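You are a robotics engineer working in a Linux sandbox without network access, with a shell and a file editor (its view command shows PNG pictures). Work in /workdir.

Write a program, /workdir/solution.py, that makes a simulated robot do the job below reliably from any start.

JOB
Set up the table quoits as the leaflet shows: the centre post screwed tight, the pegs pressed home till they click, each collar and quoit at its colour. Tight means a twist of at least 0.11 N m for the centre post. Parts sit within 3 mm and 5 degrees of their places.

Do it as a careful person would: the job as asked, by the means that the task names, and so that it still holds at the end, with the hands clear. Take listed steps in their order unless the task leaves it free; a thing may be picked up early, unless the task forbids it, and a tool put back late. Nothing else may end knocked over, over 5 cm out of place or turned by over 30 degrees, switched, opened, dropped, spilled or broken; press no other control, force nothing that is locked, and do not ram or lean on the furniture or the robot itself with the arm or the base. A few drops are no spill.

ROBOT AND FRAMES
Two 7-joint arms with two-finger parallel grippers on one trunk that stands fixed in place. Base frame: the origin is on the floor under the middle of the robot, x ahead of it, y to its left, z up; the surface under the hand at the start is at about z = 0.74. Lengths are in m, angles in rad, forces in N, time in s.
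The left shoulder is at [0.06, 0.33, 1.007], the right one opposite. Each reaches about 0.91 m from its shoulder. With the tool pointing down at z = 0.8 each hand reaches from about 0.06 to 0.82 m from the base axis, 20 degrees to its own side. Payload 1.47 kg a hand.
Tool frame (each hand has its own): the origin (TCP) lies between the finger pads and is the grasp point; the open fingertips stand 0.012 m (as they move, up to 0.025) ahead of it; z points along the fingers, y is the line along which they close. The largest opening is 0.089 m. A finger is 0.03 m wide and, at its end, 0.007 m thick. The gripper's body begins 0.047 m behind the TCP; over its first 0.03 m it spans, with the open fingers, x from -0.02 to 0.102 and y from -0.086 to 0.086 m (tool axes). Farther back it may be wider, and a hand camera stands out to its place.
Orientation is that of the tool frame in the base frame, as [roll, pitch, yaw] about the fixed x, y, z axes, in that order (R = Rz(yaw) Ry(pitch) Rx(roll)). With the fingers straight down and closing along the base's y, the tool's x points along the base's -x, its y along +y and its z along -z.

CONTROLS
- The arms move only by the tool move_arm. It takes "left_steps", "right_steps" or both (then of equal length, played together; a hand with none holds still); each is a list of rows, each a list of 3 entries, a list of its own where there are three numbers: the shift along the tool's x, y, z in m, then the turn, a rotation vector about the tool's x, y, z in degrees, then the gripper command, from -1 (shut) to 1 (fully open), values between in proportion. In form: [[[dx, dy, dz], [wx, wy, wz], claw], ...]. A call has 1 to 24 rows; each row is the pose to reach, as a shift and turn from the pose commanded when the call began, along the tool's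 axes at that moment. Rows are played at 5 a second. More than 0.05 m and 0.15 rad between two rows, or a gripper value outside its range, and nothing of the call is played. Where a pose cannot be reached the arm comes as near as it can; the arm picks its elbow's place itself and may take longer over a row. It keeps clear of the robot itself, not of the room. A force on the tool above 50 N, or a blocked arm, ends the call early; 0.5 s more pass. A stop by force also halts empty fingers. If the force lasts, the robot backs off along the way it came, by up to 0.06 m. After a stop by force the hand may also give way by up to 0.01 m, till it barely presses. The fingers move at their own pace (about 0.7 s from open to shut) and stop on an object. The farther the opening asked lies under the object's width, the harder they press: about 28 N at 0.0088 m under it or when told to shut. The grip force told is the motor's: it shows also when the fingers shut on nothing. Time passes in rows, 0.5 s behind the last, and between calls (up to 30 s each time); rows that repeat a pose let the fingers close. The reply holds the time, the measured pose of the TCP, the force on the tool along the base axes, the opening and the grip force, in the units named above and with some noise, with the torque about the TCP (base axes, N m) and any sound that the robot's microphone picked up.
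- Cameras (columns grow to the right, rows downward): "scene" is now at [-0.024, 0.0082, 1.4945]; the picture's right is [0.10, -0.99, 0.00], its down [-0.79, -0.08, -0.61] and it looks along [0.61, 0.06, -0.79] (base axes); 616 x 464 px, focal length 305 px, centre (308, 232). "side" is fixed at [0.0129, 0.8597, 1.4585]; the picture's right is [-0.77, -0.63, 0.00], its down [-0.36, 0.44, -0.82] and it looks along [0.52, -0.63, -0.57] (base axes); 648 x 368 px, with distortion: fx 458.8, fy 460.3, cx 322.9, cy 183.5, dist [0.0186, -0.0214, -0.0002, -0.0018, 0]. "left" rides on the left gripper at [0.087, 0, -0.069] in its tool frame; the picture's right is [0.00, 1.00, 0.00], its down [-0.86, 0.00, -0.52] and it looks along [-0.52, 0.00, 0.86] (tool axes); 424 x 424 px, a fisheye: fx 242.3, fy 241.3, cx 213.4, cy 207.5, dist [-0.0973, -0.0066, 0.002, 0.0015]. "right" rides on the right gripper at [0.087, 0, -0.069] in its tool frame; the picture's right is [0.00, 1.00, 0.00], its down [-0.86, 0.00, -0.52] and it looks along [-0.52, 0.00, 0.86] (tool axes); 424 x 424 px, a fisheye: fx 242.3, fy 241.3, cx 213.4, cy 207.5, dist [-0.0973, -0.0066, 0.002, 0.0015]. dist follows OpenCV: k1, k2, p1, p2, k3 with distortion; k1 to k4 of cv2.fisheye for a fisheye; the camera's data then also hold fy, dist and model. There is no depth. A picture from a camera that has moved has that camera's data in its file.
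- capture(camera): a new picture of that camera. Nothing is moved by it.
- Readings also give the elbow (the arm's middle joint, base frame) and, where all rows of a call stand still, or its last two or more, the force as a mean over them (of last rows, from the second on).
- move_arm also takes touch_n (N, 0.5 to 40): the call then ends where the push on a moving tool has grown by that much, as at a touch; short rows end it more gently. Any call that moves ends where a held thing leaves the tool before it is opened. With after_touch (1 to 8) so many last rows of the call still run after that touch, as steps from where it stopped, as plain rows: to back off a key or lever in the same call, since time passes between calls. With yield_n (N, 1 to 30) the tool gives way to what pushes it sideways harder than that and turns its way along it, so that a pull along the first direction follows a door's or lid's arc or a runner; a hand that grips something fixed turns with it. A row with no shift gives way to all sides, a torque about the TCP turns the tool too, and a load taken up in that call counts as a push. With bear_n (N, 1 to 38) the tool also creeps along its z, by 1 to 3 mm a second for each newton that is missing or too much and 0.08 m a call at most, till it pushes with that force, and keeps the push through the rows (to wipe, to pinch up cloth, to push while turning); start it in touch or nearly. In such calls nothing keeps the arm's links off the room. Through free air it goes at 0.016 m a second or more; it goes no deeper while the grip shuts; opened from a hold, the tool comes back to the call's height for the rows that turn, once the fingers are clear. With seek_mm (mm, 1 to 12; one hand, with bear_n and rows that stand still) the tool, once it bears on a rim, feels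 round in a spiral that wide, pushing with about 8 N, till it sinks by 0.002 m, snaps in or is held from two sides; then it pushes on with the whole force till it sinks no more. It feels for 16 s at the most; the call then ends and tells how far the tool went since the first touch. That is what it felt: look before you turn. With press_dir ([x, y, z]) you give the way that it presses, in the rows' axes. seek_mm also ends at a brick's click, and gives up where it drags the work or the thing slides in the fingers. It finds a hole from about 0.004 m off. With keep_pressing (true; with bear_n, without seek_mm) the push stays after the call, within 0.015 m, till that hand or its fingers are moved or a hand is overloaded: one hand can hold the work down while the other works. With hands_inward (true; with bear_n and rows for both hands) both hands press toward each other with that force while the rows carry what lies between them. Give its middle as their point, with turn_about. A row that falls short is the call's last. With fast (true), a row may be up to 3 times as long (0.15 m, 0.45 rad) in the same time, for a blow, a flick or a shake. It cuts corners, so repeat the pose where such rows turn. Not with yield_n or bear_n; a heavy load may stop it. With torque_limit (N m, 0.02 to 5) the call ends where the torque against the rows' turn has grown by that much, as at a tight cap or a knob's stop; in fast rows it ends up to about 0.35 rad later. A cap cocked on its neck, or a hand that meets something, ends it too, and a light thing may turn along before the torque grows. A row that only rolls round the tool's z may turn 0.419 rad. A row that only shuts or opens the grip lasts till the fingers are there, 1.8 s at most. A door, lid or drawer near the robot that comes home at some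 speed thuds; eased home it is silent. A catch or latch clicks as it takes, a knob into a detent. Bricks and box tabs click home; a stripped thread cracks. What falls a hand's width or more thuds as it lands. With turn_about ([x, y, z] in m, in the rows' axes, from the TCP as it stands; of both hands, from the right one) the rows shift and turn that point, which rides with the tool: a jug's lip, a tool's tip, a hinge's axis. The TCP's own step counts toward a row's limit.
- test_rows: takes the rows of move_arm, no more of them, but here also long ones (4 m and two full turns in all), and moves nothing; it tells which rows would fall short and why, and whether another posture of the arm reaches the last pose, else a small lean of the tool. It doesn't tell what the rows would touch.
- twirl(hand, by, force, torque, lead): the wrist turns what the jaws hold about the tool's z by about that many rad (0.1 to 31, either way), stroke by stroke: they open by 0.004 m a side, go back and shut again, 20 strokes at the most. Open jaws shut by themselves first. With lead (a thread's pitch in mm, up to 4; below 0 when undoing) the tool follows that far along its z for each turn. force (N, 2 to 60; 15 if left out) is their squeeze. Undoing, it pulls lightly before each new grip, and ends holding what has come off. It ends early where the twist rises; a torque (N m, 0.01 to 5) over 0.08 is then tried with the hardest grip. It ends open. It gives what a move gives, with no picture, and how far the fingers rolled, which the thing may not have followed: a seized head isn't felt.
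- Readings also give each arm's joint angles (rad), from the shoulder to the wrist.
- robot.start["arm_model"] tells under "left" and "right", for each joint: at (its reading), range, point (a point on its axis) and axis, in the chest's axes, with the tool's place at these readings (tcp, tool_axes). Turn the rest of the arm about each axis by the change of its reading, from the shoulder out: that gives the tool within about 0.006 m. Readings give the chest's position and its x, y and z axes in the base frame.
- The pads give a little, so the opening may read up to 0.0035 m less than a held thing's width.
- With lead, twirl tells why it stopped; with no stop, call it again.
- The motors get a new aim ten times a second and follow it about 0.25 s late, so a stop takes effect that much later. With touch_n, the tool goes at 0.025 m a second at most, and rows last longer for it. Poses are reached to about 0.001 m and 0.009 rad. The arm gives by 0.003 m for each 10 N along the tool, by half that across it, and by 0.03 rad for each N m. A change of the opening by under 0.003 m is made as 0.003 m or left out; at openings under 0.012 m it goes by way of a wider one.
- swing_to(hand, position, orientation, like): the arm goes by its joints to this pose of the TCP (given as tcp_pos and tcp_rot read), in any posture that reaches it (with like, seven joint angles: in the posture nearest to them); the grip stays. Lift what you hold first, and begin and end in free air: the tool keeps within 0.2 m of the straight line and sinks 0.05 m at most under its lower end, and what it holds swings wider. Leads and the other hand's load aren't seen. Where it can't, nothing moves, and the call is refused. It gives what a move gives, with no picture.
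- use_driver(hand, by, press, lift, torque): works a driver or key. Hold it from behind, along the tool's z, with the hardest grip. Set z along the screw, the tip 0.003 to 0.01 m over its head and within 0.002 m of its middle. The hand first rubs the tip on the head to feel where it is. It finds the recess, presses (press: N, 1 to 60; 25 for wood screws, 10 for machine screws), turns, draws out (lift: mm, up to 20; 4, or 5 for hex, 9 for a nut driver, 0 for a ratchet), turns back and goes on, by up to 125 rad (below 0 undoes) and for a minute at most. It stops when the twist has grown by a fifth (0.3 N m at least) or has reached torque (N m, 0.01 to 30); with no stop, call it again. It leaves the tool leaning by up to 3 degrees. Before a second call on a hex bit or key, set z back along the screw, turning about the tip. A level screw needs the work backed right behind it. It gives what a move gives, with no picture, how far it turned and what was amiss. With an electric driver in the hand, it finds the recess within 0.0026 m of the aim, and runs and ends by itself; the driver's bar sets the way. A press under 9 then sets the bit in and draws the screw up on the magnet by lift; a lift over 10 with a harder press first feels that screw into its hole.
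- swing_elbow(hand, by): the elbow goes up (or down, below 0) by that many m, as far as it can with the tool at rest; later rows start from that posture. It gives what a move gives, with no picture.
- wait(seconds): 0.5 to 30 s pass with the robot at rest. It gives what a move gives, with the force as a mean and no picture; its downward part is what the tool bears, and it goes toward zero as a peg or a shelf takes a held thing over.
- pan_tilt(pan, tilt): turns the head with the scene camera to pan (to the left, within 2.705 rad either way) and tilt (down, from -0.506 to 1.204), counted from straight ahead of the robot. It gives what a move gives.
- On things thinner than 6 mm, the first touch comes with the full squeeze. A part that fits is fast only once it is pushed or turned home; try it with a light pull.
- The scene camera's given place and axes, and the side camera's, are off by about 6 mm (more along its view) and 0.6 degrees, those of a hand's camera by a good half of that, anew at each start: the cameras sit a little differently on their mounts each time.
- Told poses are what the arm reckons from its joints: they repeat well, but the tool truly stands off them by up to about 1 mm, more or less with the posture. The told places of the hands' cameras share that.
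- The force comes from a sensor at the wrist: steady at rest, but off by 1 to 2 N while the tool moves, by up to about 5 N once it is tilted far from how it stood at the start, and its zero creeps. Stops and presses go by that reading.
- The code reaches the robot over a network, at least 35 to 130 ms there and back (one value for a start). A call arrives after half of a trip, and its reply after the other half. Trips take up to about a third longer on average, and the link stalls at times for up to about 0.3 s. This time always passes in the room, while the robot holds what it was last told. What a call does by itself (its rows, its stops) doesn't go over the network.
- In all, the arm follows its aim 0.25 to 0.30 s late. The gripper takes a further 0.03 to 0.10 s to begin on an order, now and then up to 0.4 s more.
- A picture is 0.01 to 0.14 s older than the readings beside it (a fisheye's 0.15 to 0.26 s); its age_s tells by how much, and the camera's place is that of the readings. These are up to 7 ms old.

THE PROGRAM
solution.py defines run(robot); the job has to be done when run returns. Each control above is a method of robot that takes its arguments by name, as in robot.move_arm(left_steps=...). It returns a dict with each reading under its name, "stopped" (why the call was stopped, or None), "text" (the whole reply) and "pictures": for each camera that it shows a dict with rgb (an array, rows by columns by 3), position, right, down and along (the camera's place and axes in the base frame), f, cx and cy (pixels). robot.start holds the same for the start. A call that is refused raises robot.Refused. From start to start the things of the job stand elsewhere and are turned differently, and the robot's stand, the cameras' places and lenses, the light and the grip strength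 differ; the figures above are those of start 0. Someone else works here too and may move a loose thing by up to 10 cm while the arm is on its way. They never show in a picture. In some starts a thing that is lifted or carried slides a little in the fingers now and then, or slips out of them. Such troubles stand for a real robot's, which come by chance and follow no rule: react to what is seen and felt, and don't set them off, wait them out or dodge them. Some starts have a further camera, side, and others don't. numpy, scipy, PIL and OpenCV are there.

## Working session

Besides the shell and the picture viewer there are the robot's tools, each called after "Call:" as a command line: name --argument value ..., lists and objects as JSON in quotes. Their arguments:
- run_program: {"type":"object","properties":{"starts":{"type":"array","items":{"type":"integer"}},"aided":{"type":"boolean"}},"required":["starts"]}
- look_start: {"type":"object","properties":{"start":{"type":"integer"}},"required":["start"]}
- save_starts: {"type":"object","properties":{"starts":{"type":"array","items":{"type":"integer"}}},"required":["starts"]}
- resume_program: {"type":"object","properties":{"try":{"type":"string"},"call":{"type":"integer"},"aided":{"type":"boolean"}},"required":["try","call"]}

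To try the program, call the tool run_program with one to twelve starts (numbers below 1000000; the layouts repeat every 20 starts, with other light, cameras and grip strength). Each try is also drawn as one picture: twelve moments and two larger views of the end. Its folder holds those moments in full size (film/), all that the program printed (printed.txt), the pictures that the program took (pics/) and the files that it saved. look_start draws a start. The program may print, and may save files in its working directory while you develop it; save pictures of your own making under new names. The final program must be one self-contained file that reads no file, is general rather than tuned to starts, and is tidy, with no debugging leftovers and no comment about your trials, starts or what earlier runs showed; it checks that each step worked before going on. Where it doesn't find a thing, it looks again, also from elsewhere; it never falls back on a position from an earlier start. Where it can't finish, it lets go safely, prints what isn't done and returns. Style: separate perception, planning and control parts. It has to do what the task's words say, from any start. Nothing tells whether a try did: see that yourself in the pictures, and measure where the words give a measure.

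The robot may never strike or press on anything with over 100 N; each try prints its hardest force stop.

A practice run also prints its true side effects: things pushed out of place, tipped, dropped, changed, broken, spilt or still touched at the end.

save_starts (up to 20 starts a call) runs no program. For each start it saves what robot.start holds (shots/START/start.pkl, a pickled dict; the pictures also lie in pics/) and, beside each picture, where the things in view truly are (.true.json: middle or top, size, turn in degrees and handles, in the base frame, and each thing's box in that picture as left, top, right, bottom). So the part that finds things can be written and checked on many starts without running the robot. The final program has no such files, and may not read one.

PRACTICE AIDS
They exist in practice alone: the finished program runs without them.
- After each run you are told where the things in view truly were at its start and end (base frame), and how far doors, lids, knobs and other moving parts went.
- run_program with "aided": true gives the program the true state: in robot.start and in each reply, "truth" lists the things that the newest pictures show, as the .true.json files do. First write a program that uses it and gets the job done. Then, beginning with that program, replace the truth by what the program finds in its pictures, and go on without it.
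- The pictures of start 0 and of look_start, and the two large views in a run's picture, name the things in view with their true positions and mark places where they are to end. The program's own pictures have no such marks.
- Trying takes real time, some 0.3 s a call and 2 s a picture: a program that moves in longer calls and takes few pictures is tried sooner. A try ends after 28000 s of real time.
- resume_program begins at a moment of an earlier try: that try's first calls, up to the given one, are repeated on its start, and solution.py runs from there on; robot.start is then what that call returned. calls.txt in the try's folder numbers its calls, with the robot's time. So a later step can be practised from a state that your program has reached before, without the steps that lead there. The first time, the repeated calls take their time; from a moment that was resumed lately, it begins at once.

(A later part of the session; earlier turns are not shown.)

```bash
cd /workdir && sed -n 1,95p src/20_vision.py; cat /tmp/f.py; echo ------; cat /tmp/e.py; echo -----; cat /tmp/probe_rack.py; cat build.sh; cat debug.py
```

```text
# ----------------------------------------------------------------------------
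# Perception: pictures, edge fitting and search
# ----------------------------------------------------------------------------

TABLE_COLOUR = np.array([0.85, 1.0, 0.88], np.float32)
# colour: (middle hue, hue range with full score, with no score, saturation with no score, with full score)
HUES = {"wood": (30, 11, 16, 0.16, 0.32), "round wood": (40, 20, 38, 0.12, 0.24), "table": (135, 45, 70, 0.05, 0.1),
        "yellow": (48, 15, 20, 0.3, 0.5), "red": (-8, 17, 26, 0.25, 0.45),
        "green": (138, 28, 45, 0.24, 0.42), "blue": (222, 20, 35, 0.25, 0.45)}
PAINTS = ("yellow", "red", "green", "blue")


class Camera:
    """What is learnt about a hand camera: how it sits on its mount, and its colour cast."""

    def __init__(self):
        self.mount = np.eye(4)
        self.table_colour = None

    def balance(self, rgb):
        """The picture scaled so that the table top has its standard colour, and overexposed white stays white."""
        pixels = cv2.blur(rgb, (5, 5))[20:290:3, 60:364:3].reshape(-1, 3)
        pixels = pixels[pixels.mean(1) > 35]
        chroma = pixels / pixels.sum(1, keepdims=True)
        if self.table_colour is None:
            greenness = np.where(np.ptp(chroma, axis=1) < 0.11, chroma[:, 1], 0)
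            low, high = np.percentile(greenness, (78, 95))
            self.table_colour = np.median(pixels[(greenness >= low) & (greenness <= high)], axis=0)
        for _ in range(3):
            near = np.linalg.norm((chroma - self.table_colour / self.table_colour.sum()) * (1, 2, 1), axis=1) < 0.025
            if near.mean() > 0.05:
                self.table_colour = np.median(pixels[near], axis=0)
        balanced = rgb * (TABLE_COLOUR / self.table_colour)
        overexposed = ramp(np.median(rgb, axis=2, keepdims=True), 235, 250) * ramp(rgb.min(2, keepdims=True), 190, 215)
        return balanced + overexposed * (balanced.max(2, keepdims=True) - balanced)


class View:
    """A picture of a hand camera, with the hand's pose and opening at the time."""

    def __init__(self, picture, camera, tool, opening):
        self.camera, self.tool, self.opening = camera, tool, opening
        self.told = frame(picture["position"])
        axes = np.column_stack([picture["right"], picture["down"], picture["along"]])
        self.told[:3, :3] = Rotation.from_matrix(axes).as_matrix()
        self.focal = np.array([picture["f"], picture.get("fy", picture["f"])])
        self.centre = np.array([picture["cx"], picture["cy"]])
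        self.distortion = np.r_[np.asarray(picture["dist"])[::-1], 1.0]
        self.rgb = camera.balance(np.asarray(picture["rgb"], np.float32))
        self.hsv = cv2.cvtColor(cv2.GaussianBlur(self.rgb, (0, 0), 0.7), cv2.COLOR_RGB2HSV)
        self.scores = {}

    @property
    def pose(self):
        return self.told @ self.camera.mount

    def project(self, points, pose=None):
        local = apply(inverse(self.pose if pose is None else pose), points)
        radius = np.linalg.norm(local[..., :2], axis=-1, keepdims=True) + 1e-12
        angle = np.minimum(np.arctan2(radius, local[..., 2:]), 1.5)
        return self.centre + self.focal * local[..., :2] / radius * angle * np.polyval(self.distortion, angle ** 2)

    def sees(self, points, spheres=NO_SPHERES):
        """Which points are in the picture and hidden neither by the hand nor by the spheres."""
        pixels = self.project(points)
        seen = (np.linalg.norm(pixels - self.centre, axis=1) < 222) & (abs(pixels - 212) < 205).all(1)
        eye = self.pose[:3, 3]
        origin = apply(inverse(self.tool), eye)
        rays = (points - eye) @ self.tool[:3, :3] + 1e-12
        for low, high in hand_boxes(self.opening)[:13]:
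            a, b = (low - 0.0012 - origin) / rays, (high + 0.0012 - origin) / rays
            enter, leave = np.minimum(a, b).max(1), np.maximum(a, b).min(1)
            seen &= ~((enter < leave) & (enter < 1) & (leave > 0))
        if len(spheres):
            centres = spheres[:, :3] - eye
            along = unit(points - eye) @ centres.T
            hit = (centres ** 2).sum(1) - along ** 2 < (spheres[:, 3] + 0.001) ** 2
            seen &= ~(hit & (along > 0) & (along < np.linalg.norm(points - eye, axis=1)[:, None] - 0.002)).any(1)
        return seen

    def score(self, colour):
        """How much each pixel is of that colour, from 0 to about 1."""
        if colour not in self.scores:
            self.scores[colour] = self._score(colour).astype(np.float32)
        return self.scores[colour]

    def _score(self, colour):
        hue, saturation, value = np.moveaxis(self.hsv, 2, 0)
        if colour == "light":
            return np.log(value + 0.05)
        if colour == "grey":
            return ramp(saturation, 0.3, 0.18) * (1 - self.score("table"))
        if colour == "white":
            return self.score("grey") * ramp(value, 0.8, 1.2)
import sys; sys.path.insert(0,'/workdir'); sys.path.insert(0,'/tmp')
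from e import *
S,P=state('032_88',549,566,10); p=S.collars[4]; p.pose=None; shape=Fallen(p.shape); at=np.array([.564,.166,.7543])
G=P.lying(shape,10,TABLE+.002,~P.near(S.cross.spheres,.008),Plan(S.first_views))
print([(i,ps(g)) for i,g in enumerate(G) if np.linalg.norm(g[:2,3]-at[:2])<.02],len(G))
vs=nearest_views(P.views,frame(at),3); ims=[]
for g in [g for g in G if np.linalg.norm(g[:2,3]-at[:2])<.02]+[frame(at,np.radians(162)*UP)]:
    f=S._fit_lying(shape,g,vs,S.hiding(p),9); print(ps(f.pose),f.match,f.merit,f.expected)
    ims+=[draw(v,[(shape,f.pose)],6,crop=28) for v in vs]
mont(ims,'/tmp/m.png',3,1)
------
import sys; sys.path.insert(0,'/workdir')
from dev import *
def state(run,a,b,seated):
    V=calibrated(run); first=[V[i] for i in sorted(V)[:7]]; S=Scene(); P=Plan(first); S.find_cross(P); S.read_surroundings(P); S.find_parts(P)
    for p in S.parts[:seated]: S.book(p,True); p.fast=True
    P=Plan([V[i] for i in V if a<i<=b]); S.find_cross(P); S.read_surroundings(P); S.find_parts(P); return S,P
if __name__=='__main__':
    S,P=state('032_88',549,566,10); p=S.collars[4]; print(ps(p.pose),p.trust)
    import fe
    for f in fe.cands(S,p,P)[:3]: print('  ',ps(f.pose@inverse(ON_SIDE)),'%.2f %.2f'%(f.match,f.merit))
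    print([round(float(q.trust),2) for q in S.loose()])
    S,P=state('032_86',470,488,12); p=S.quoits[1]; t=time.time(); d=dragging(S,p); print(d and (d[0],coordinates(d[1],0),d[2],clearance(d[1],0,S.spheres(p))),time.time()-t)
    for sx,sy in ((1,1),(1,-1),(-1,1),(-1,-1)):
        c=S.collars[4]; S.book(c,False); c.pose=S.cross.pose@frame((.0325*sx,.0325*sy,-.0035)); p.pose=None
        d=dragging(S,c); print(sx,sy,can_be_taken(S,c,True),d and (d[0],coordinates(d[1],0),d[2],round(clearance(d[1],0,S.spheres(c)),4)),end=' ')
        if d: c.pose=shifted(c.pose,d[2]); print(can_be_taken(S,c,False))
-----


import glob, json
from PIL import Image
def _bearings(self):
    T2C = frame(CAMERA_AT); a = unit(CAMERA_ALONG); T2C[:3, :3] = np.column_stack([(0, 1, 0), np.cross(a, (0, 1, 0)), a])
    L = []
    for n in sorted(glob.glob('/workdir/runs/029_start102/pics/*.png'))[4:21]:
        h = n[:-4].split('_')[-1]; p = json.load(open(n[:-4] + '.json')); p['rgb'] = np.array(Image.open(n).convert('RGB'))
        v = View(p, self.arms[h].camera, np.eye(4), FULL_OPENING); v.tool = v.told @ inverse(T2C); L.append(v)
    S = self.scene; S.find_cross(Plan(L[:7])); S.read_surroundings(Plan(L[:7]))
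    for vs in (L[7:12], L[12:17]):
        m, p, match = calibrate(vs, S.cross.shape, S.cross.pose); vs[0].camera.mount = m; S.move_cross(p)
    P = Plan(L[:7]); S.read_surroundings(P); S.find_parts(P)
    for p in [S.upper, S.post] + S.pegs[:3]: S.book(p, True); p.fast = True
    S.pegs[3].pose = None
    S.collars, S.quoits = S.collars, S.quoits
Job.get_bearings = _bearings
Job.thread_ring = lambda self, ring: (_ for _ in ()).throw(RuntimeError('probe over'))
#!/bin/bash
# ./build.sh lib | dev | final
cd /workdir; cat src/[0-9]*.py > lib.py; cat lib.py debug.py > dbg.py
[ "$1" = dev ] && cp dbg.py solution.py; [ "$1" = final ] && cp lib.py solution.py
python3 -c "import lib, dbg"


# ---- dev wrapper (not in the final file) ----
import pickle as _pickle, time as _time, traceback as _tb
np.set_printoptions(precision=4, suppress=True, linewidth=220)
_LOG = []; _TR = []; _STATE = {}
def _ps(T): return 'None' if T is None else '%s y%.1f l%.1f' % (T[:3, 3], np.degrees(yaw_of(T)), np.degrees(lean_of(T)))
def tr(*a):
    _TR.append('%d t%.0f ' % (len(_LOG), _STATE.get('t', 0)) + ' '.join(str(x) for x in a))
    if _STATE.get('echo'): print(_TR[-1])
def _true(name, pose):
    T = _STATE.get('truth') or []
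    key = {'lower bar': 'lower cross', 'upper bar': 'upper cross'}.get(name, 'peg' if name.startswith('peg') else name)
    c = [t for t in T if key in t['name']]
    if not c or pose is None: return ''
    t = min(c, key=lambda t: np.linalg.norm(np.array(t['centre']) - pose[:3, 3]))
    e = (pose[:3, 3] - t['centre']) * 1000 + (0, 0, 7 * (name == 'lower bar'))
    if np.linalg.norm(e) > 30: return '| -'
    return '| err %s y%s T%s' % (np.round(e, 1), t['yaw'], t['tilt'])
def _slide(r):
    T = r['truth']['things'] if isinstance(r['truth'], dict) else r['truth']
    for h, arm in _STATE['job'].arms.items():
        if arm.part is None: _STATE.pop('in' + h, None); continue
        P = frame(r[h + '_tcp_pos']); P[:3, :3] = Rotation.from_euler('xyz', r[h + '_tcp_rot']).as_matrix()
        key = {'upper bar': 'upper cross'}.get(arm.part.name, 'peg' if arm.part.shape is PEG else arm.part.name)
        c = [t for t in T if key in t['name'] and np.linalg.norm(np.array(t['centre']) - (P @ inverse(arm.on_part))[:3, 3]) < 0.025]
        if not c: continue
        t = min(c, key=lambda t: np.linalg.norm(np.array(t['centre']) - P[:3, 3]))
        e = (apply(inverse(P), t['centre']) - inverse(arm.on_part)[:3, 3]) * 1000
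        now = np.r_[e, t['tilt'] - np.degrees(lean_of(P @ inverse(arm.on_part)))]
        if 'in' + h not in _STATE or abs(now - _STATE['in' + h]).max() > 1.6:
            tr('  INHAND' if 'in' + h not in _STATE else '  SLIDE', arm.part.name, np.round(now, 1), 'F', r[h + '_force']); _STATE['in' + h] = now
class _Rec:
    def __init__(s, robot): s._r = robot; s.start = robot.start; s.Refused = robot.Refused
    def __getattr__(s, name):
        def f(**k):
            try: r = getattr(s._r, name)(**k)
            except s.Refused as e:
                _LOG.append((name, k, str(e))); raise
            q = dict(r); q['pictures'] = {c: {a: b for a, b in p.items() if a != 'rgb'} for c, p in r.get('pictures', {}).items()}
            _LOG.append((name, k, q))
            if 't' in r: _STATE['t'] = r['t']
            if name == 'capture' and 'truth' in r:
                new = r['truth']['things'] if isinstance(r['truth'], dict) else r['truth']
                _STATE['truth'] = new + [t for t in _STATE.get('truth', []) if not any(u['name'] == t['name'] and (t['name'] != 'peg' or np.linalg.norm(np.subtract(u['centre'], t['centre'])) < 0.01) for u in new)][:24]
            ex = [l[:110] for l in r['text'].split('\n') if not l.startswith(('t:', 'left_', 'right_', 'chest', 'head', 'left joints', 'right joints', 'taken'))]
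            if name == 'move_arm' and 'truth' in r and 'job' in _STATE: _slide(r)
            if name == 'swing_to': tr('     . swing', k['hand'], r[k['hand'] + '_joint angles'], ex or '')
            if name == 'wait': tr('     . wait', r['left_force'], r['left_torque'], r['right_force'], ex or '')
            if name == 'move_arm':
                h = 'left' if 'left_steps' in k else 'right'
                opts = {a: b for a, b in k.items() if not a.endswith('steps') and a != 'press_dir'}
                F = np.array(r[h + '_force'])
                if ex or opts or np.linalg.norm(F) > 2.5 or len(k[h + '_steps']) in (1, 3):
                    tr('     .', h[0], opts or '', r[h + '_tcp_pos'], 'F', r[h + '_force'], 'Tz', r[h + '_torque'][2], 'w', r[h + '_gripper_width'], ex or '')
            return r
        return f
def _wrap(owner, name, after=None, before=None):
    f = getattr(owner, name) if owner else globals()[name]
    def g(*a, **k):
        if before: before(*a, **k)
        t = _time.process_time(); r = f(*a, **k)
        _STATE['dt'] = _time.process_time() - t
        if after: after(r, *a, **k)
        return r
    setattr(owner, name, g) if owner else globals().__setitem__(name, g)
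_Fit0 = Fit.__init__
def _fit(self, *a, **k):
    _Fit0(self, *a, **k); _STATE['fit'] = self; _STATE['fits'] = _STATE.get('fits', [])[-3:] + [self]
Fit.__init__ = _fit
def _m(): f = _STATE['fit']; return 'm%.2f/%d' % (f.match, f.expected)
_wrap(Scene, 'track_cross', lambda r, s, *a, **k: tr('  cross', r, _ps(s.cross.pose), _m(), _true('lower bar', s.cross.pose)))
_wrap(Scene, 'track', lambda r, s, p, v: tr('  track', p.name, r, _ps(p.pose), _m(), len(p.views), _true(p.name, p.pose)))
_wrap(Scene, 'find_parts', lambda r, s, plan, **k: [tr('  found', p.name, _ps(p.pose), _true(p.name, p.pose)) for p in s.loose()] + [tr('  dt %.1f' % _STATE['dt'])])
_wrap(Scene, 'read_surroundings', lambda r, s, plan: tr('  leaflet', s.leaflet[:, :3].min(0, initial=9), s.leaflet[:, :3].max(0, initial=-9), 'trays %.3f' % (s.trays.sum() * Plan.cell ** 2)))
_wrap(Scene, 'check_seat', lambda r, s, p, v, *a: (_STATE['was'] or p.seated) and tr('  seated', p.name, p.seated, len(v), np.round((_STATE['fit'].pose - s.target(p))[:3, 3] * 1000, 1), 'l%.1f' % np.degrees(lean_of(_STATE['fit'].pose)), _m(), _true(p.name, _STATE['fit'].pose)), lambda s, p, *a: _STATE.update(was=p.seated))
_wrap(None, 'calibrate', lambda r, v, *a: tr('  calib', len(v), np.round(r[0][:3, 3] * 1000, 1), np.round(Rotation.from_matrix(r[0][:3, :3]).as_rotvec() * 1000, 1), _ps(r[1]), '%.2f' % r[2], _true('lower bar', r[1])))
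_wrap(None, 'transfer', lambda g, s, p, *a, **k: tr('  transfer', p.name, g and (g.hand, np.round(coordinates(p.pose @ g.on_part, 0), 3), round(g.opening, 3), round(g.cost, 2)), 'dt %.1f' % _STATE['dt']))
def _d(arm, f):
    d = inverse(arm.pose) @ f.pose @ arm.on_part
    c = (inverse(arm.pose) @ f.pose)[:3, 3] - inverse(arm.on_part)[:3, 3]
    return '%s r%.1f m%.2f/%d' % (np.round(c * 1000, 1), np.degrees(Rotation.from_matrix(d[:3, :3]).as_rotvec()[1]), f.match, f.expected)
def _held(r, s, arm, v):
    fits = _STATE['fits']; d = (arm.held_pose - _STATE['hp'])[:3, 3] * 1000
    tr('  held' if abs(d).max() < 1e-3 else '  ADOPTED', arm.part.name, np.round(d, 1), ' '.join('%.2f' % f.match for f in fits), '/%d' % fits[0].expected, 'true', np.round(_STATE.get('in' + arm.hand, []), 1), 'at', np.round(arm.coordinates, 2))
_wrap(Handler, 'check_grip', _held, lambda s, arm, v: _STATE.update(hp=arm.held_pose, fits=[]))
for _n in ('fetch', 'put_down', 'survey', 'relay', 'screw_post', 'press', 'tighten', 'press_home', 'inspect', 'look_for_cross', 'drag'):
    _wrap(Job, _n, None, (lambda n: lambda s, *a, **k: tr(n.upper(), *[x.name for x in a if isinstance(x, Part)]))(_n))
_S0 = Setback.__init__
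def _sb(self, *a): _S0(self, *a); tr('SETBACK', *a)
Setback.__init__ = _sb
_J0 = Job.__init__
def _j(self, r): _J0(self, r); _STATE['job'] = self
Job.__init__ = _j

DROPS = 0.0
_go0 = Handler._go
def _go_drop(self, arm, pose):
    if DROPS and arm.part is not None and not hasattr(arm.part, 'dropped') and distance(arm.pose, pose) > 0.12:
        arm.part.dropped = True
        rng = np.random.default_rng(int(abs(arm.pose[0, 3]) * 1e4))
        if rng.random() > DROPS: return _go0(self, arm, pose)
        way = route(arm.hand, arm.coordinates, pose, arm.opening, self.scene.spheres(arm.part), arm.load)
        arm.follow(way[:2])
        count = int(max(np.linalg.norm((way[2] - way[1])[:3]) / 0.025, np.linalg.norm((way[2] - way[1])[3:]) / 0.125)) + 1
        n = int(rng.integers(0, min(count, 18)))
        poses = [from_coordinates(way[1] + (way[2] - way[1]) * (i + 1) / count) for i in range(min(n + 4, count))]
        rows = arm._rows(poses)
        steps = [[[float(v) for v in a], [float(v) for v in np.degrees(b)], -1.0 if i < n else float((arm.opening + 0.006) * 2 / FULL_OPENING - 1)] for i, (a, b) in enumerate(rows)]
        self.link.call('move_arm', **{arm.hand + '_steps': steps}); arm.aim = arm.pose
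        lost = arm.part; arm.forget_part(); lost.pose = None; arm.set_opening(0.0)
        tr('DROPPED', lost.name, poses[min(n + 1, len(poses) - 1)][:3, 3])
        raise Setback('test drop of the ' + lost.name)
    _go0(self, arm, pose)
Handler._go = _go_drop
for _n in ('get_bearings', 'work'):
    def _g(self, _f=getattr(Job, _n)):
        try: return _f(self)
        except Setback: raise
        except Exception: print(_tb.format_exc()[-600:]); raise
    setattr(Job, _n, _g)
_run = run
def run(robot):
    try: _run(_Rec(robot))
    except Exception: print(_tb.format_exc()[-500:])
    finally:
        print('calls', len(_LOG), 't', _STATE.get('t'), 'cpu %.0f' % _time.process_time())
        open('trace.txt', 'w').write('\n'.join(_TR) + '\n')
        _pickle.dump(({k: v for k, v in robot.start.items() if k != 'pictures'}, _LOG), open('log.pkl', 'wb'))
```

```bash
cd /workdir && cat src/40_plan.py
```

```text
# ----------------------------------------------------------------------------
# Planning: reach, clearance, grips and routes
# ----------------------------------------------------------------------------

FINGERS_DOWN = np.diag([1.0, -1.0, -1.0, 1.0])
HEADINGS = np.radians(np.arange(0, 360, 10))
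TILTS = np.radians([0, 8, 14, 20, 27, 34, 42])
STANDING_UP_TILTS = np.radians([58, 50, 42])
UPPER_ARM, FOREARM, HAND_LENGTH = 0.298, 0.351, 0.247
WRIST_OFFSET = 0.076                       # between the wrist's bend and the hand's axis
FOREARM_CRANK = 0.223                      # between the forearm's axis and the line from the elbow to the wrist
LONGEST_STRETCH = 0.644
OVERHEAD = DECK + POST.height + 0.014      # nothing of the kit stands higher than this


def hand_pose(position, heading, tilt=0.0):
    """Fingers down with the camera toward the heading, and the fingertips tilted that way too."""
    return frame(position, heading * UP) @ frame(turn=(0, -tilt, 0)) @ FINGERS_DOWN


def bearing(hand, position):
    offset = position - SHOULDER[hand]
    return np.arctan2(offset[1], offset[0])


def coordinates(pose, near):
    """A hand's pose as position, heading (the one next to near) and tilt vector."""
    tilt = turn_between(-UP, pose[:3, 2])
    return np.r_[pose[:3, 3], near + wrap(yaw_of(frame(turn=-tilt) @ pose) - near), tilt[:2]]


def from_coordinates(values):
    return frame(values[:3], (*values[4:], 0)) @ hand_pose((0, 0, 0), values[3])


def posture(hand, pose):
    """How an arm reaches a pose with its elbow up: the wrist's distance, and the twist and bend of the wrist.

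    The bend is below zero where the hand points outward and higher than the forearm does.
    """
    axis = pose[:3, 2]
    flange = pose[:3, 3] - HAND_LENGTH * axis - SHOULDER[hand]
    outward = unit(flange - axis * (flange @ axis))
    wrist = flange - WRIST_OFFSET * outward
    stretch = np.linalg.norm(wrist)
    dip = angle_of((stretch ** 2 + FOREARM ** 2 - UPPER_ARM ** 2) / (2 * stretch * FOREARM)) + FOREARM_CRANK
    forearm = Rotation.from_rotvec(dip * unit(np.cross(UP, wrist))).apply(wrist / stretch)
    upward = axis[2] >= forearm[2] and axis @ unit(wrist * (1, 1, 0)) >= 0.5
    bend = angle_of(forearm @ axis)
    return stretch, angle_of(outward @ pose[:3, 0]), -bend if upward else bend


def strain(hand, pose):
    """How awkward a pose is for an arm; infinite where it is out of reach or the wrist might flip over."""
    stretch, twist, bend = posture(hand, pose)
    if stretch > LONGEST_STRETCH or twist > 2.6 or bend < 0.35 or pose[0, 3] < 0.25:
        return np.inf
    of_wrist = 0.05 * twist ** 2 + ramp(twist, 2.0, 2.6) + ramp(bend, 0.65, 0.35)
    return 1.5 * ramp(stretch, 0.61, LONGEST_STRETCH) ** 2 + of_wrist


def clearance(pose, opening, spheres):
    """The least gap between the hand and the spheres, up to 0.05 m."""
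    local = (spheres[:, :3] - pose[:3, 3]) @ pose[:3, :3]
    gap = 0.05
    for low, high in hand_boxes(opening):
        outside = np.maximum(np.maximum(low - local, local - high), 0)
        gap = min(gap, (np.sqrt((outside ** 2).sum(1)) - spheres[:, 3]).min(initial=gap))
    return gap


def underside(shape, pose):
    return pose[2, 3] - (shape.width if is_on_side(pose) else shape.height) / 2


def neighbours(scene, part, pose):
    """The spheres round a part at some pose, without those of what it rests on."""
    spheres = around(scene.spheres(part), pose[:3, 3], 0.3)
    return spheres[spheres[:, 2] > underside(part.shape, pose)]


def crowding(gap, wanted):
    return np.inf if gap < 0.0012 else 3 * ramp(gap, wanted, 0) ** 2


def floor_gap(scene, pose, width, opening):
    """How far the fingertips stay above the table or tray while they close."""
    tips = np.vstack([grid((-0.016, 0, 0.016), np.outer((-1, 1), (gap / 2, gap / 2 + 0.008)).ravel(), [fingertip(gap)])
                      for gap in (width, opening)])
    points = apply(pose, tips)
    return (points[:, 2] - scene.floor(points)).min()


def span(shape, on_part):
    """How wide a part is between the pads of a hand that has this pose in its frame."""
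    return shape.height if abs(on_part[2, 1]) > 0.7 else shape.width


def overhang(shape, on_part):
    """How much wider a bar is between pads that lean against its sides."""
    return shape.height * abs(on_part[2, 1]) if isinstance(shape, Bar) else 0.0


def hand_on(shape, heading, tilt, setback=0.0, width=None):
    """The hand's pose in the frame of a part that it grips."""
    turned = hand_pose((0, 0, 0), heading, tilt)
    if isinstance(shape, Stick):
        return frame((0, 0, shape.height / 2 - 0.021)) @ turned @ frame((0, 0, -0.006))
    # A low part is taken as far down as the lowest corner of the pads allows.
    depth = min(shape.height / 2 - 0.001, 0.009)
    behind = min(0.015, max(depth * np.tan(np.pi / 4 - tilt), 0.0012 / np.tan(tilt + 1e-6))) + setback
    corner = (-behind * np.cos(heading), -behind * np.sin(heading), -depth)
    return frame(corner) @ turned @ frame((0.015, 0, -fingertip(width or shape.width)))


def skewed(options, shape):
    """The holds also with the pads leaning against the part's sides."""
    pads = frame((0, 0, fingertip(shape.width) - 0.008))
    return [(on_part @ pads @ frame(turn=(skew, 0, 0)) @ inverse(pads), cost + 8 * abs(skew))
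            for on_part, cost in options for skew in np.radians([0, -8, 8, -14, 14])]


def fallen_holds(shape, tilt, rough):
    """Holds across a fallen part near its top; the rough ones are anywhere along it, or from end to end."""
    def hold(along, heading, *details):
        return inverse(ON_SIDE) @ frame((along, 0, 0)) @ hand_on(Fallen(shape), heading, tilt, *details)

    if not rough:
        return [(hold(-max(shape.height / 2 - 0.019, 0), heading), 0.0) for heading in (0, np.pi)]
    options = skewed([(hold(along, heading), 20 * abs(along)) for heading in (0, np.pi)
                      for along in np.linspace(-0.5, 0.5, 7) * (shape.height - shape.tenon)], shape)
    if tilt == 0 and shape.height < FULL_OPENING - 0.012:
        options += [(hold(0, heading, setback, shape.height), 2.0)
                    for heading in (-np.pi / 2, np.pi / 2) for setback in (-0.012, -0.006, 0, 0.006, 0.012)]
    return options


def holds(part, tilt, rough):
    """The hand's possible poses in the frame of a part, each with a cost. Rough ones only serve to move it."""
    shape = part.shape
    if is_on_side(part.pose):
        return fallen_holds(shape, tilt, rough)
    if isinstance(shape, Bar):
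        options = [(hand_on(shape, heading, tilt, setback), 20 * setback)
                   for heading in (0, np.pi) for setback in (0.041, 0.05, 0.06)]
        return skewed(options, shape) if rough else options
    setbacks = (0.005, 0.009) if rough and tilt == 0 else (0.0,)
    return [(hand_on(shape, heading, tilt, setback), 0.0) for heading in HEADINGS for setback in setbacks]


class Grasp:
    def __init__(self, hand, on_part, opening, cost):
        self.hand, self.on_part, self.opening, self.cost = hand, on_part, opening, cost


def likeness(pose, other):
    """How much two poses of a hand put the fingers in the same places, from 0 to 2."""
    same_line, same_way = (pose[:3, 1] @ other[:3, 1]) ** 2, np.allclose(pose[:3, :3], other[:3, :3], atol=0.3)
    return (same_line + same_way) * ramp(distance(pose, other), 0.025, 0.005)


def grasps(scene, part, hand, tilt, rough):
    """The ways of a hand to take a part at that tilt, the best first."""
    spheres = neighbours(scene, part, part.pose)
    found = []
    for on_part, cost in holds(part, tilt, rough):
        pose, width = part.pose @ on_part, span(part.shape, on_part)
        cost += max(strain(hand, pose), strain(hand, shifted(pose, 0.05 * UP)))
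        cost += sum(likeness(pose, failed) for failed in part.missed)
        if not np.isfinite(cost):
            continue
        for play in (0.012, 0.007):
            opening = width + overhang(part.shape, on_part) + play
            rise = max(0.0, 0.0008 - floor_gap(scene, pose, width, opening))
            raised = shifted(pose, rise * UP)
            gap = min(clearance(shifted(raised, up * UP), opening, spheres) for up in (0, 0.03))
            total = cost + crowding(gap, 0.012) + 4 * rise / 0.003 + 60 * (0.012 - play)
            if np.isfinite(total) and rise < part.pose[2, 3] - underside(part.shape, part.pose) - 0.002:
                found.append(Grasp(hand, inverse(part.pose) @ raised, opening, total))
    return sorted(found, key=lambda grasp: grasp.cost)


def can_be_taken(scene, part, rough):
    return any(grasps(scene, part, hand, tilt, rough) for tilt in TILTS for hand in HANDS)


def in_the_way(scene, part):
    """The nearest loose part beside this one that can be put elsewhere; None if there is none."""
    def gap(other):
        return np.linalg.norm(part.spheres[:, None, :3] - other.spheres[:, :3], axis=2).min()

    movable = [other for other in scene.loose() if other is not part and other.pose is not None
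               and (is_on_side(other.pose) or not isinstance(other.shape, Stick))]
    return next((other for other in sorted(movable, key=gap) if gap(other) < 0.04
                 and any(can_be_taken(scene, other, rough) for rough in (False, True))), None)


class Placing:
    """How a held part goes to its target: turned by spin about its axis, and let go drop above it."""

    def __init__(self, spin, drop, cost):
        self.spin, self.drop, self.cost = spin, drop, cost


def placing(scene, part, hand, on_part, target):
    """The best way to bring a part that is held so to a target pose; None if there is none."""
    shape, width = part.shape, span(part.shape, on_part)
    spheres, opening = neighbours(scene, part, target), width + 0.01
    threaded = isinstance(shape, (Collar, Quoit)) and distance(target, scene.target(part)) < 0.005
    best = None
    for spin in [0.0] if isinstance(shape, Bar) else HEADINGS:
        pose = target @ frame(turn=spin * UP) @ on_part
        tilt = np.pi - lean_of(pose)
        cost = max(strain(hand, pose), strain(hand, shifted(pose, (0.1 if threaded else 0.04) * UP))) + 3 * tilt
        if tilt > 1.0 or not np.isfinite(cost) or (best and cost > best.cost):
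            continue
        # Where a tall stick meets the palm before the ring is down, the ring slides the rest.
        for drop in np.arange(0, 0.027, 0.002) if threaded else (0.0, 0.002, 0.004):
            low = shifted(pose, drop * UP)
            gap = clearance(low, opening, spheres)
            if gap > 0.0025 and lowest_point(low, width, NO_SPHERES) > underside(shape, target) - 0.001:
                gap = min(gap, clearance(shifted(low, 0.03 * UP), opening, spheres))
                total = cost + crowding(gap, 0.008) + crowding(clearance(low, opening, scene.leaflet), 0.035)
                total += drop * (200 if isinstance(shape, Quoit) else 60)
                if np.isfinite(total) and (best is None or total < best.cost):
                    best = Placing(spin, drop, total)
                if gap > 0.004:
                    break
    return best


def transfer(scene, part, target, hands=HANDS, rough=False):
    """The best grasp from which a part can be brought to a target pose; None if there is none.

    A fallen part is taken with the fingers slanting toward its foot, and stood up by slanting them the other way.
    """
    tilts = STANDING_UP_TILTS if is_on_side(part.pose) and not is_on_side(target) else TILTS
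    best, least = None, np.inf
    for tilt, hand in itertools.product(tilts, hands):
        if tilts is TILTS and 3 * tilt > least:
            break
        few = isinstance(part.shape, Bar) or is_on_side(part.pose)
        for grasp in grasps(scene, part, hand, tilt, rough)[:12 if few else 1]:
            way = placing(scene, part, hand, grasp.on_part, target) if grasp.cost < least else None
            if way and grasp.cost + way.cost < least:
                best, least = grasp, grasp.cost + way.cost
    return best


def fingertip_pose(scene, part, point, shift=(0, 0, 0)):
    """The hand, and its pose, that best sets the shut fingertips on a point and shifts them; None if there is none."""
    spheres = around(scene.spheres(part), point, 0.3)
    best, least = None, np.inf
    for hand, heading, tilt in itertools.product(HANDS, HEADINGS, TILTS):
        pose = hand_pose(point, heading, tilt) @ frame((0.004, 0, -fingertip(0.0)))
        way = [shifted(pose, share * np.asarray(shift)) for share in (0, 0.5, 1)]
        cost = max(strain(hand, shifted(end, 0.025 * UP)) for end in way[::2]) + 3 * tilt
        if cost < least:
            cost += crowding(min(clearance(step, 0.0, spheres) for step in way), 0.02)
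            if cost < least:
                best, least = (hand, pose), cost
    return best


def dragging(scene, part):
    """How fingertips on a flat part, or in a quoit, draw it into the open: (hand, pose, shift); None if they cannot."""
    own, others = part.spheres, neighbours(scene, part, part.pose)

    def gap(shift):
        apart = np.linalg.norm(own[:, None, :2] + shift[:2] - others[:, :2], axis=2)
        return (apart - own[:, 3:] - others[:, 3]).min(initial=0.03)

    def is_open(shift):
        cells = Plan.index(own[:, :3] + shift)
        level = scene.floor(own[:, :3] + shift).max() <= scene.floor(own).max()
        return level and (scene.bare | scene.trays)[cells].mean() > 0.5 and gap(shift) > gap(0 * shift) + 0.005 \
            and all(gap(share * shift) > min(gap(0 * shift), 0.003) - 0.001 for share in (0.15, 0.3, 0.5, 0.75))

    hooked = isinstance(part.shape, Quoit)
    middle = part.pose[:3, 3] + (0.003 - part.shape.height / 2 if hooked else part.shape.height / 2) * UP
    shifts = [shift for length in (0.03, 0.045) for shift in circle(length, count=16) if is_open(shift)]
    for shift in sorted(shifts, key=gap, reverse=True)[:6]:
        found = fingertip_pose(scene, part, middle + (0 if hooked else 0.005) * unit(shift), shift)
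        if found:
            return (*found, shift)
    return None


def resting_places(scene, part):
    """Poses on the bare table, near the robot's middle, where a part can be put down and taken again."""
    fallen, long = is_on_side(part.pose), isinstance(part.shape, Bar)
    if long:
        footprint = grid(np.arange(-0.14, 0.141, 0.01), (-0.03, 0, 0.03), [0])
    else:
        footprint = np.vstack([circle(radius, count=12) for radius in (0.015, 0.03, 0.045)])
    height = TABLE + (part.shape.width if fallen else part.shape.height) / 2
    spheres = scene.spheres(part)
    places = []
    for x, y, yaw in itertools.product(np.arange(0.4, 0.8, 0.02), np.arange(-0.3, 0.7, 0.02),
                                       np.radians([-90, -45, 0, 45, 90]) if long or fallen else [0.0]):
        pose = frame((x, y, height), yaw * UP)
        points = apply(pose, footprint)
        if scene.is_bare(points):
            near = around(spheres, pose[:3, 3], 0.25)
            gap = np.linalg.norm(points[::3, None, :2] - near[:, :2], axis=2).min(initial=0.04)
            if gap > 0.012:
                places.append((np.hypot(x - 0.5, y - scene.cross.pose[1, 3] / 2) - 3 * gap, pose))
    kept = []
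    for _, pose in sorted(places, key=lambda entry: entry[0]):
        if all(distance(pose, other) > 0.05 or abs(yaw_of(pose) - yaw_of(other)) > 0.1 for other in kept):
            kept.append(pose)
    return [pose @ ON_SIDE if fallen else pose for pose in kept[:40]]


def within_reach(hand, pose):
    """The pose, drawn back toward the shoulder as far as the arm needs."""
    for _ in range(40):
        if posture(hand, pose)[0] < LONGEST_STRETCH - 0.002:
            break
        pose = shifted(pose, 0.005 * unit((SHOULDER[hand] - pose[:3, 3]) * (1, 1, 0)))
    return pose


def viewpoint(scene, hand, point, height, heading, tilt):
    """A free pose with the camera at that height, looking at a point; None if there is none."""
    turned = hand_pose((0, 0, 0), heading, tilt)
    along = turned[:3, :3] @ CAMERA_ALONG
    eye = point + along * (height - point[2]) / along[2]
    pose = within_reach(hand, shifted(turned, eye - turned[:3, :3] @ CAMERA_AT))
    free = np.isfinite(strain(hand, pose)) and clearance(pose, FULL_OPENING, scene.spheres()) > 0.015
    return pose if free else None


def lowest_point(pose, opening, load):
    tips = apply(pose, grid((-0.015, 0.015), (-opening / 2, opening / 2), [fingertip(opening)]))
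    held = carried(pose, load)
    return min(tips[:, 2].min(), (held[:, 2] - held[:, 3]).min(initial=np.inf))


def route(hand, start, goal, opening, spheres, load=NO_SPHERES):
    """Waypoints, as coordinates, that lead up, across and down to the goal; load is in the tool frame."""
    goal = coordinates(goal, bearing(hand, goal[:3, 3]))

    def is_free(a, b):
        count = int(max(np.linalg.norm((b - a)[:3]) / 0.015, abs(b - a)[3:].max() / 0.12)) + 2
        for values in np.linspace(a, b, count):
            pose = from_coordinates(values)
            near = around(spheres, values, 0.25)
            held = carried(pose, load[::1 + len(load) // 40])
            gaps = np.linalg.norm(held[:, None, :3] - near[:, :3], axis=2) - held[:, 3:] - near[:, 3]
            if min(clearance(pose, opening, near), gaps.min(initial=1)) < 0.01:
                return False
        return True

    def raised(end, rise, back):
        pose = from_coordinates(end)
        rise += max(0.0, OVERHEAD - lowest_point(pose, opening, load))
        return np.r_[within_reach(hand, shifted(pose, (-back, 0, rise)))[:3, 3], end[3:]]

    for rise, back in ((0, 0), (0.02, 0), (0.04, 0), (0.02, 0.05), (0.06, 0.1), (0.12, 0.2)):
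        middle = [raised(start, rise, 0), raised(start, rise, back), raised(goal, rise, back), raised(goal, rise, 0)]
        if all(is_free(a, b) for a, b in zip(middle, middle[1:])):
            return middle + [goal]
    raise Setback("there is no free way for the %s hand" % hand)
```

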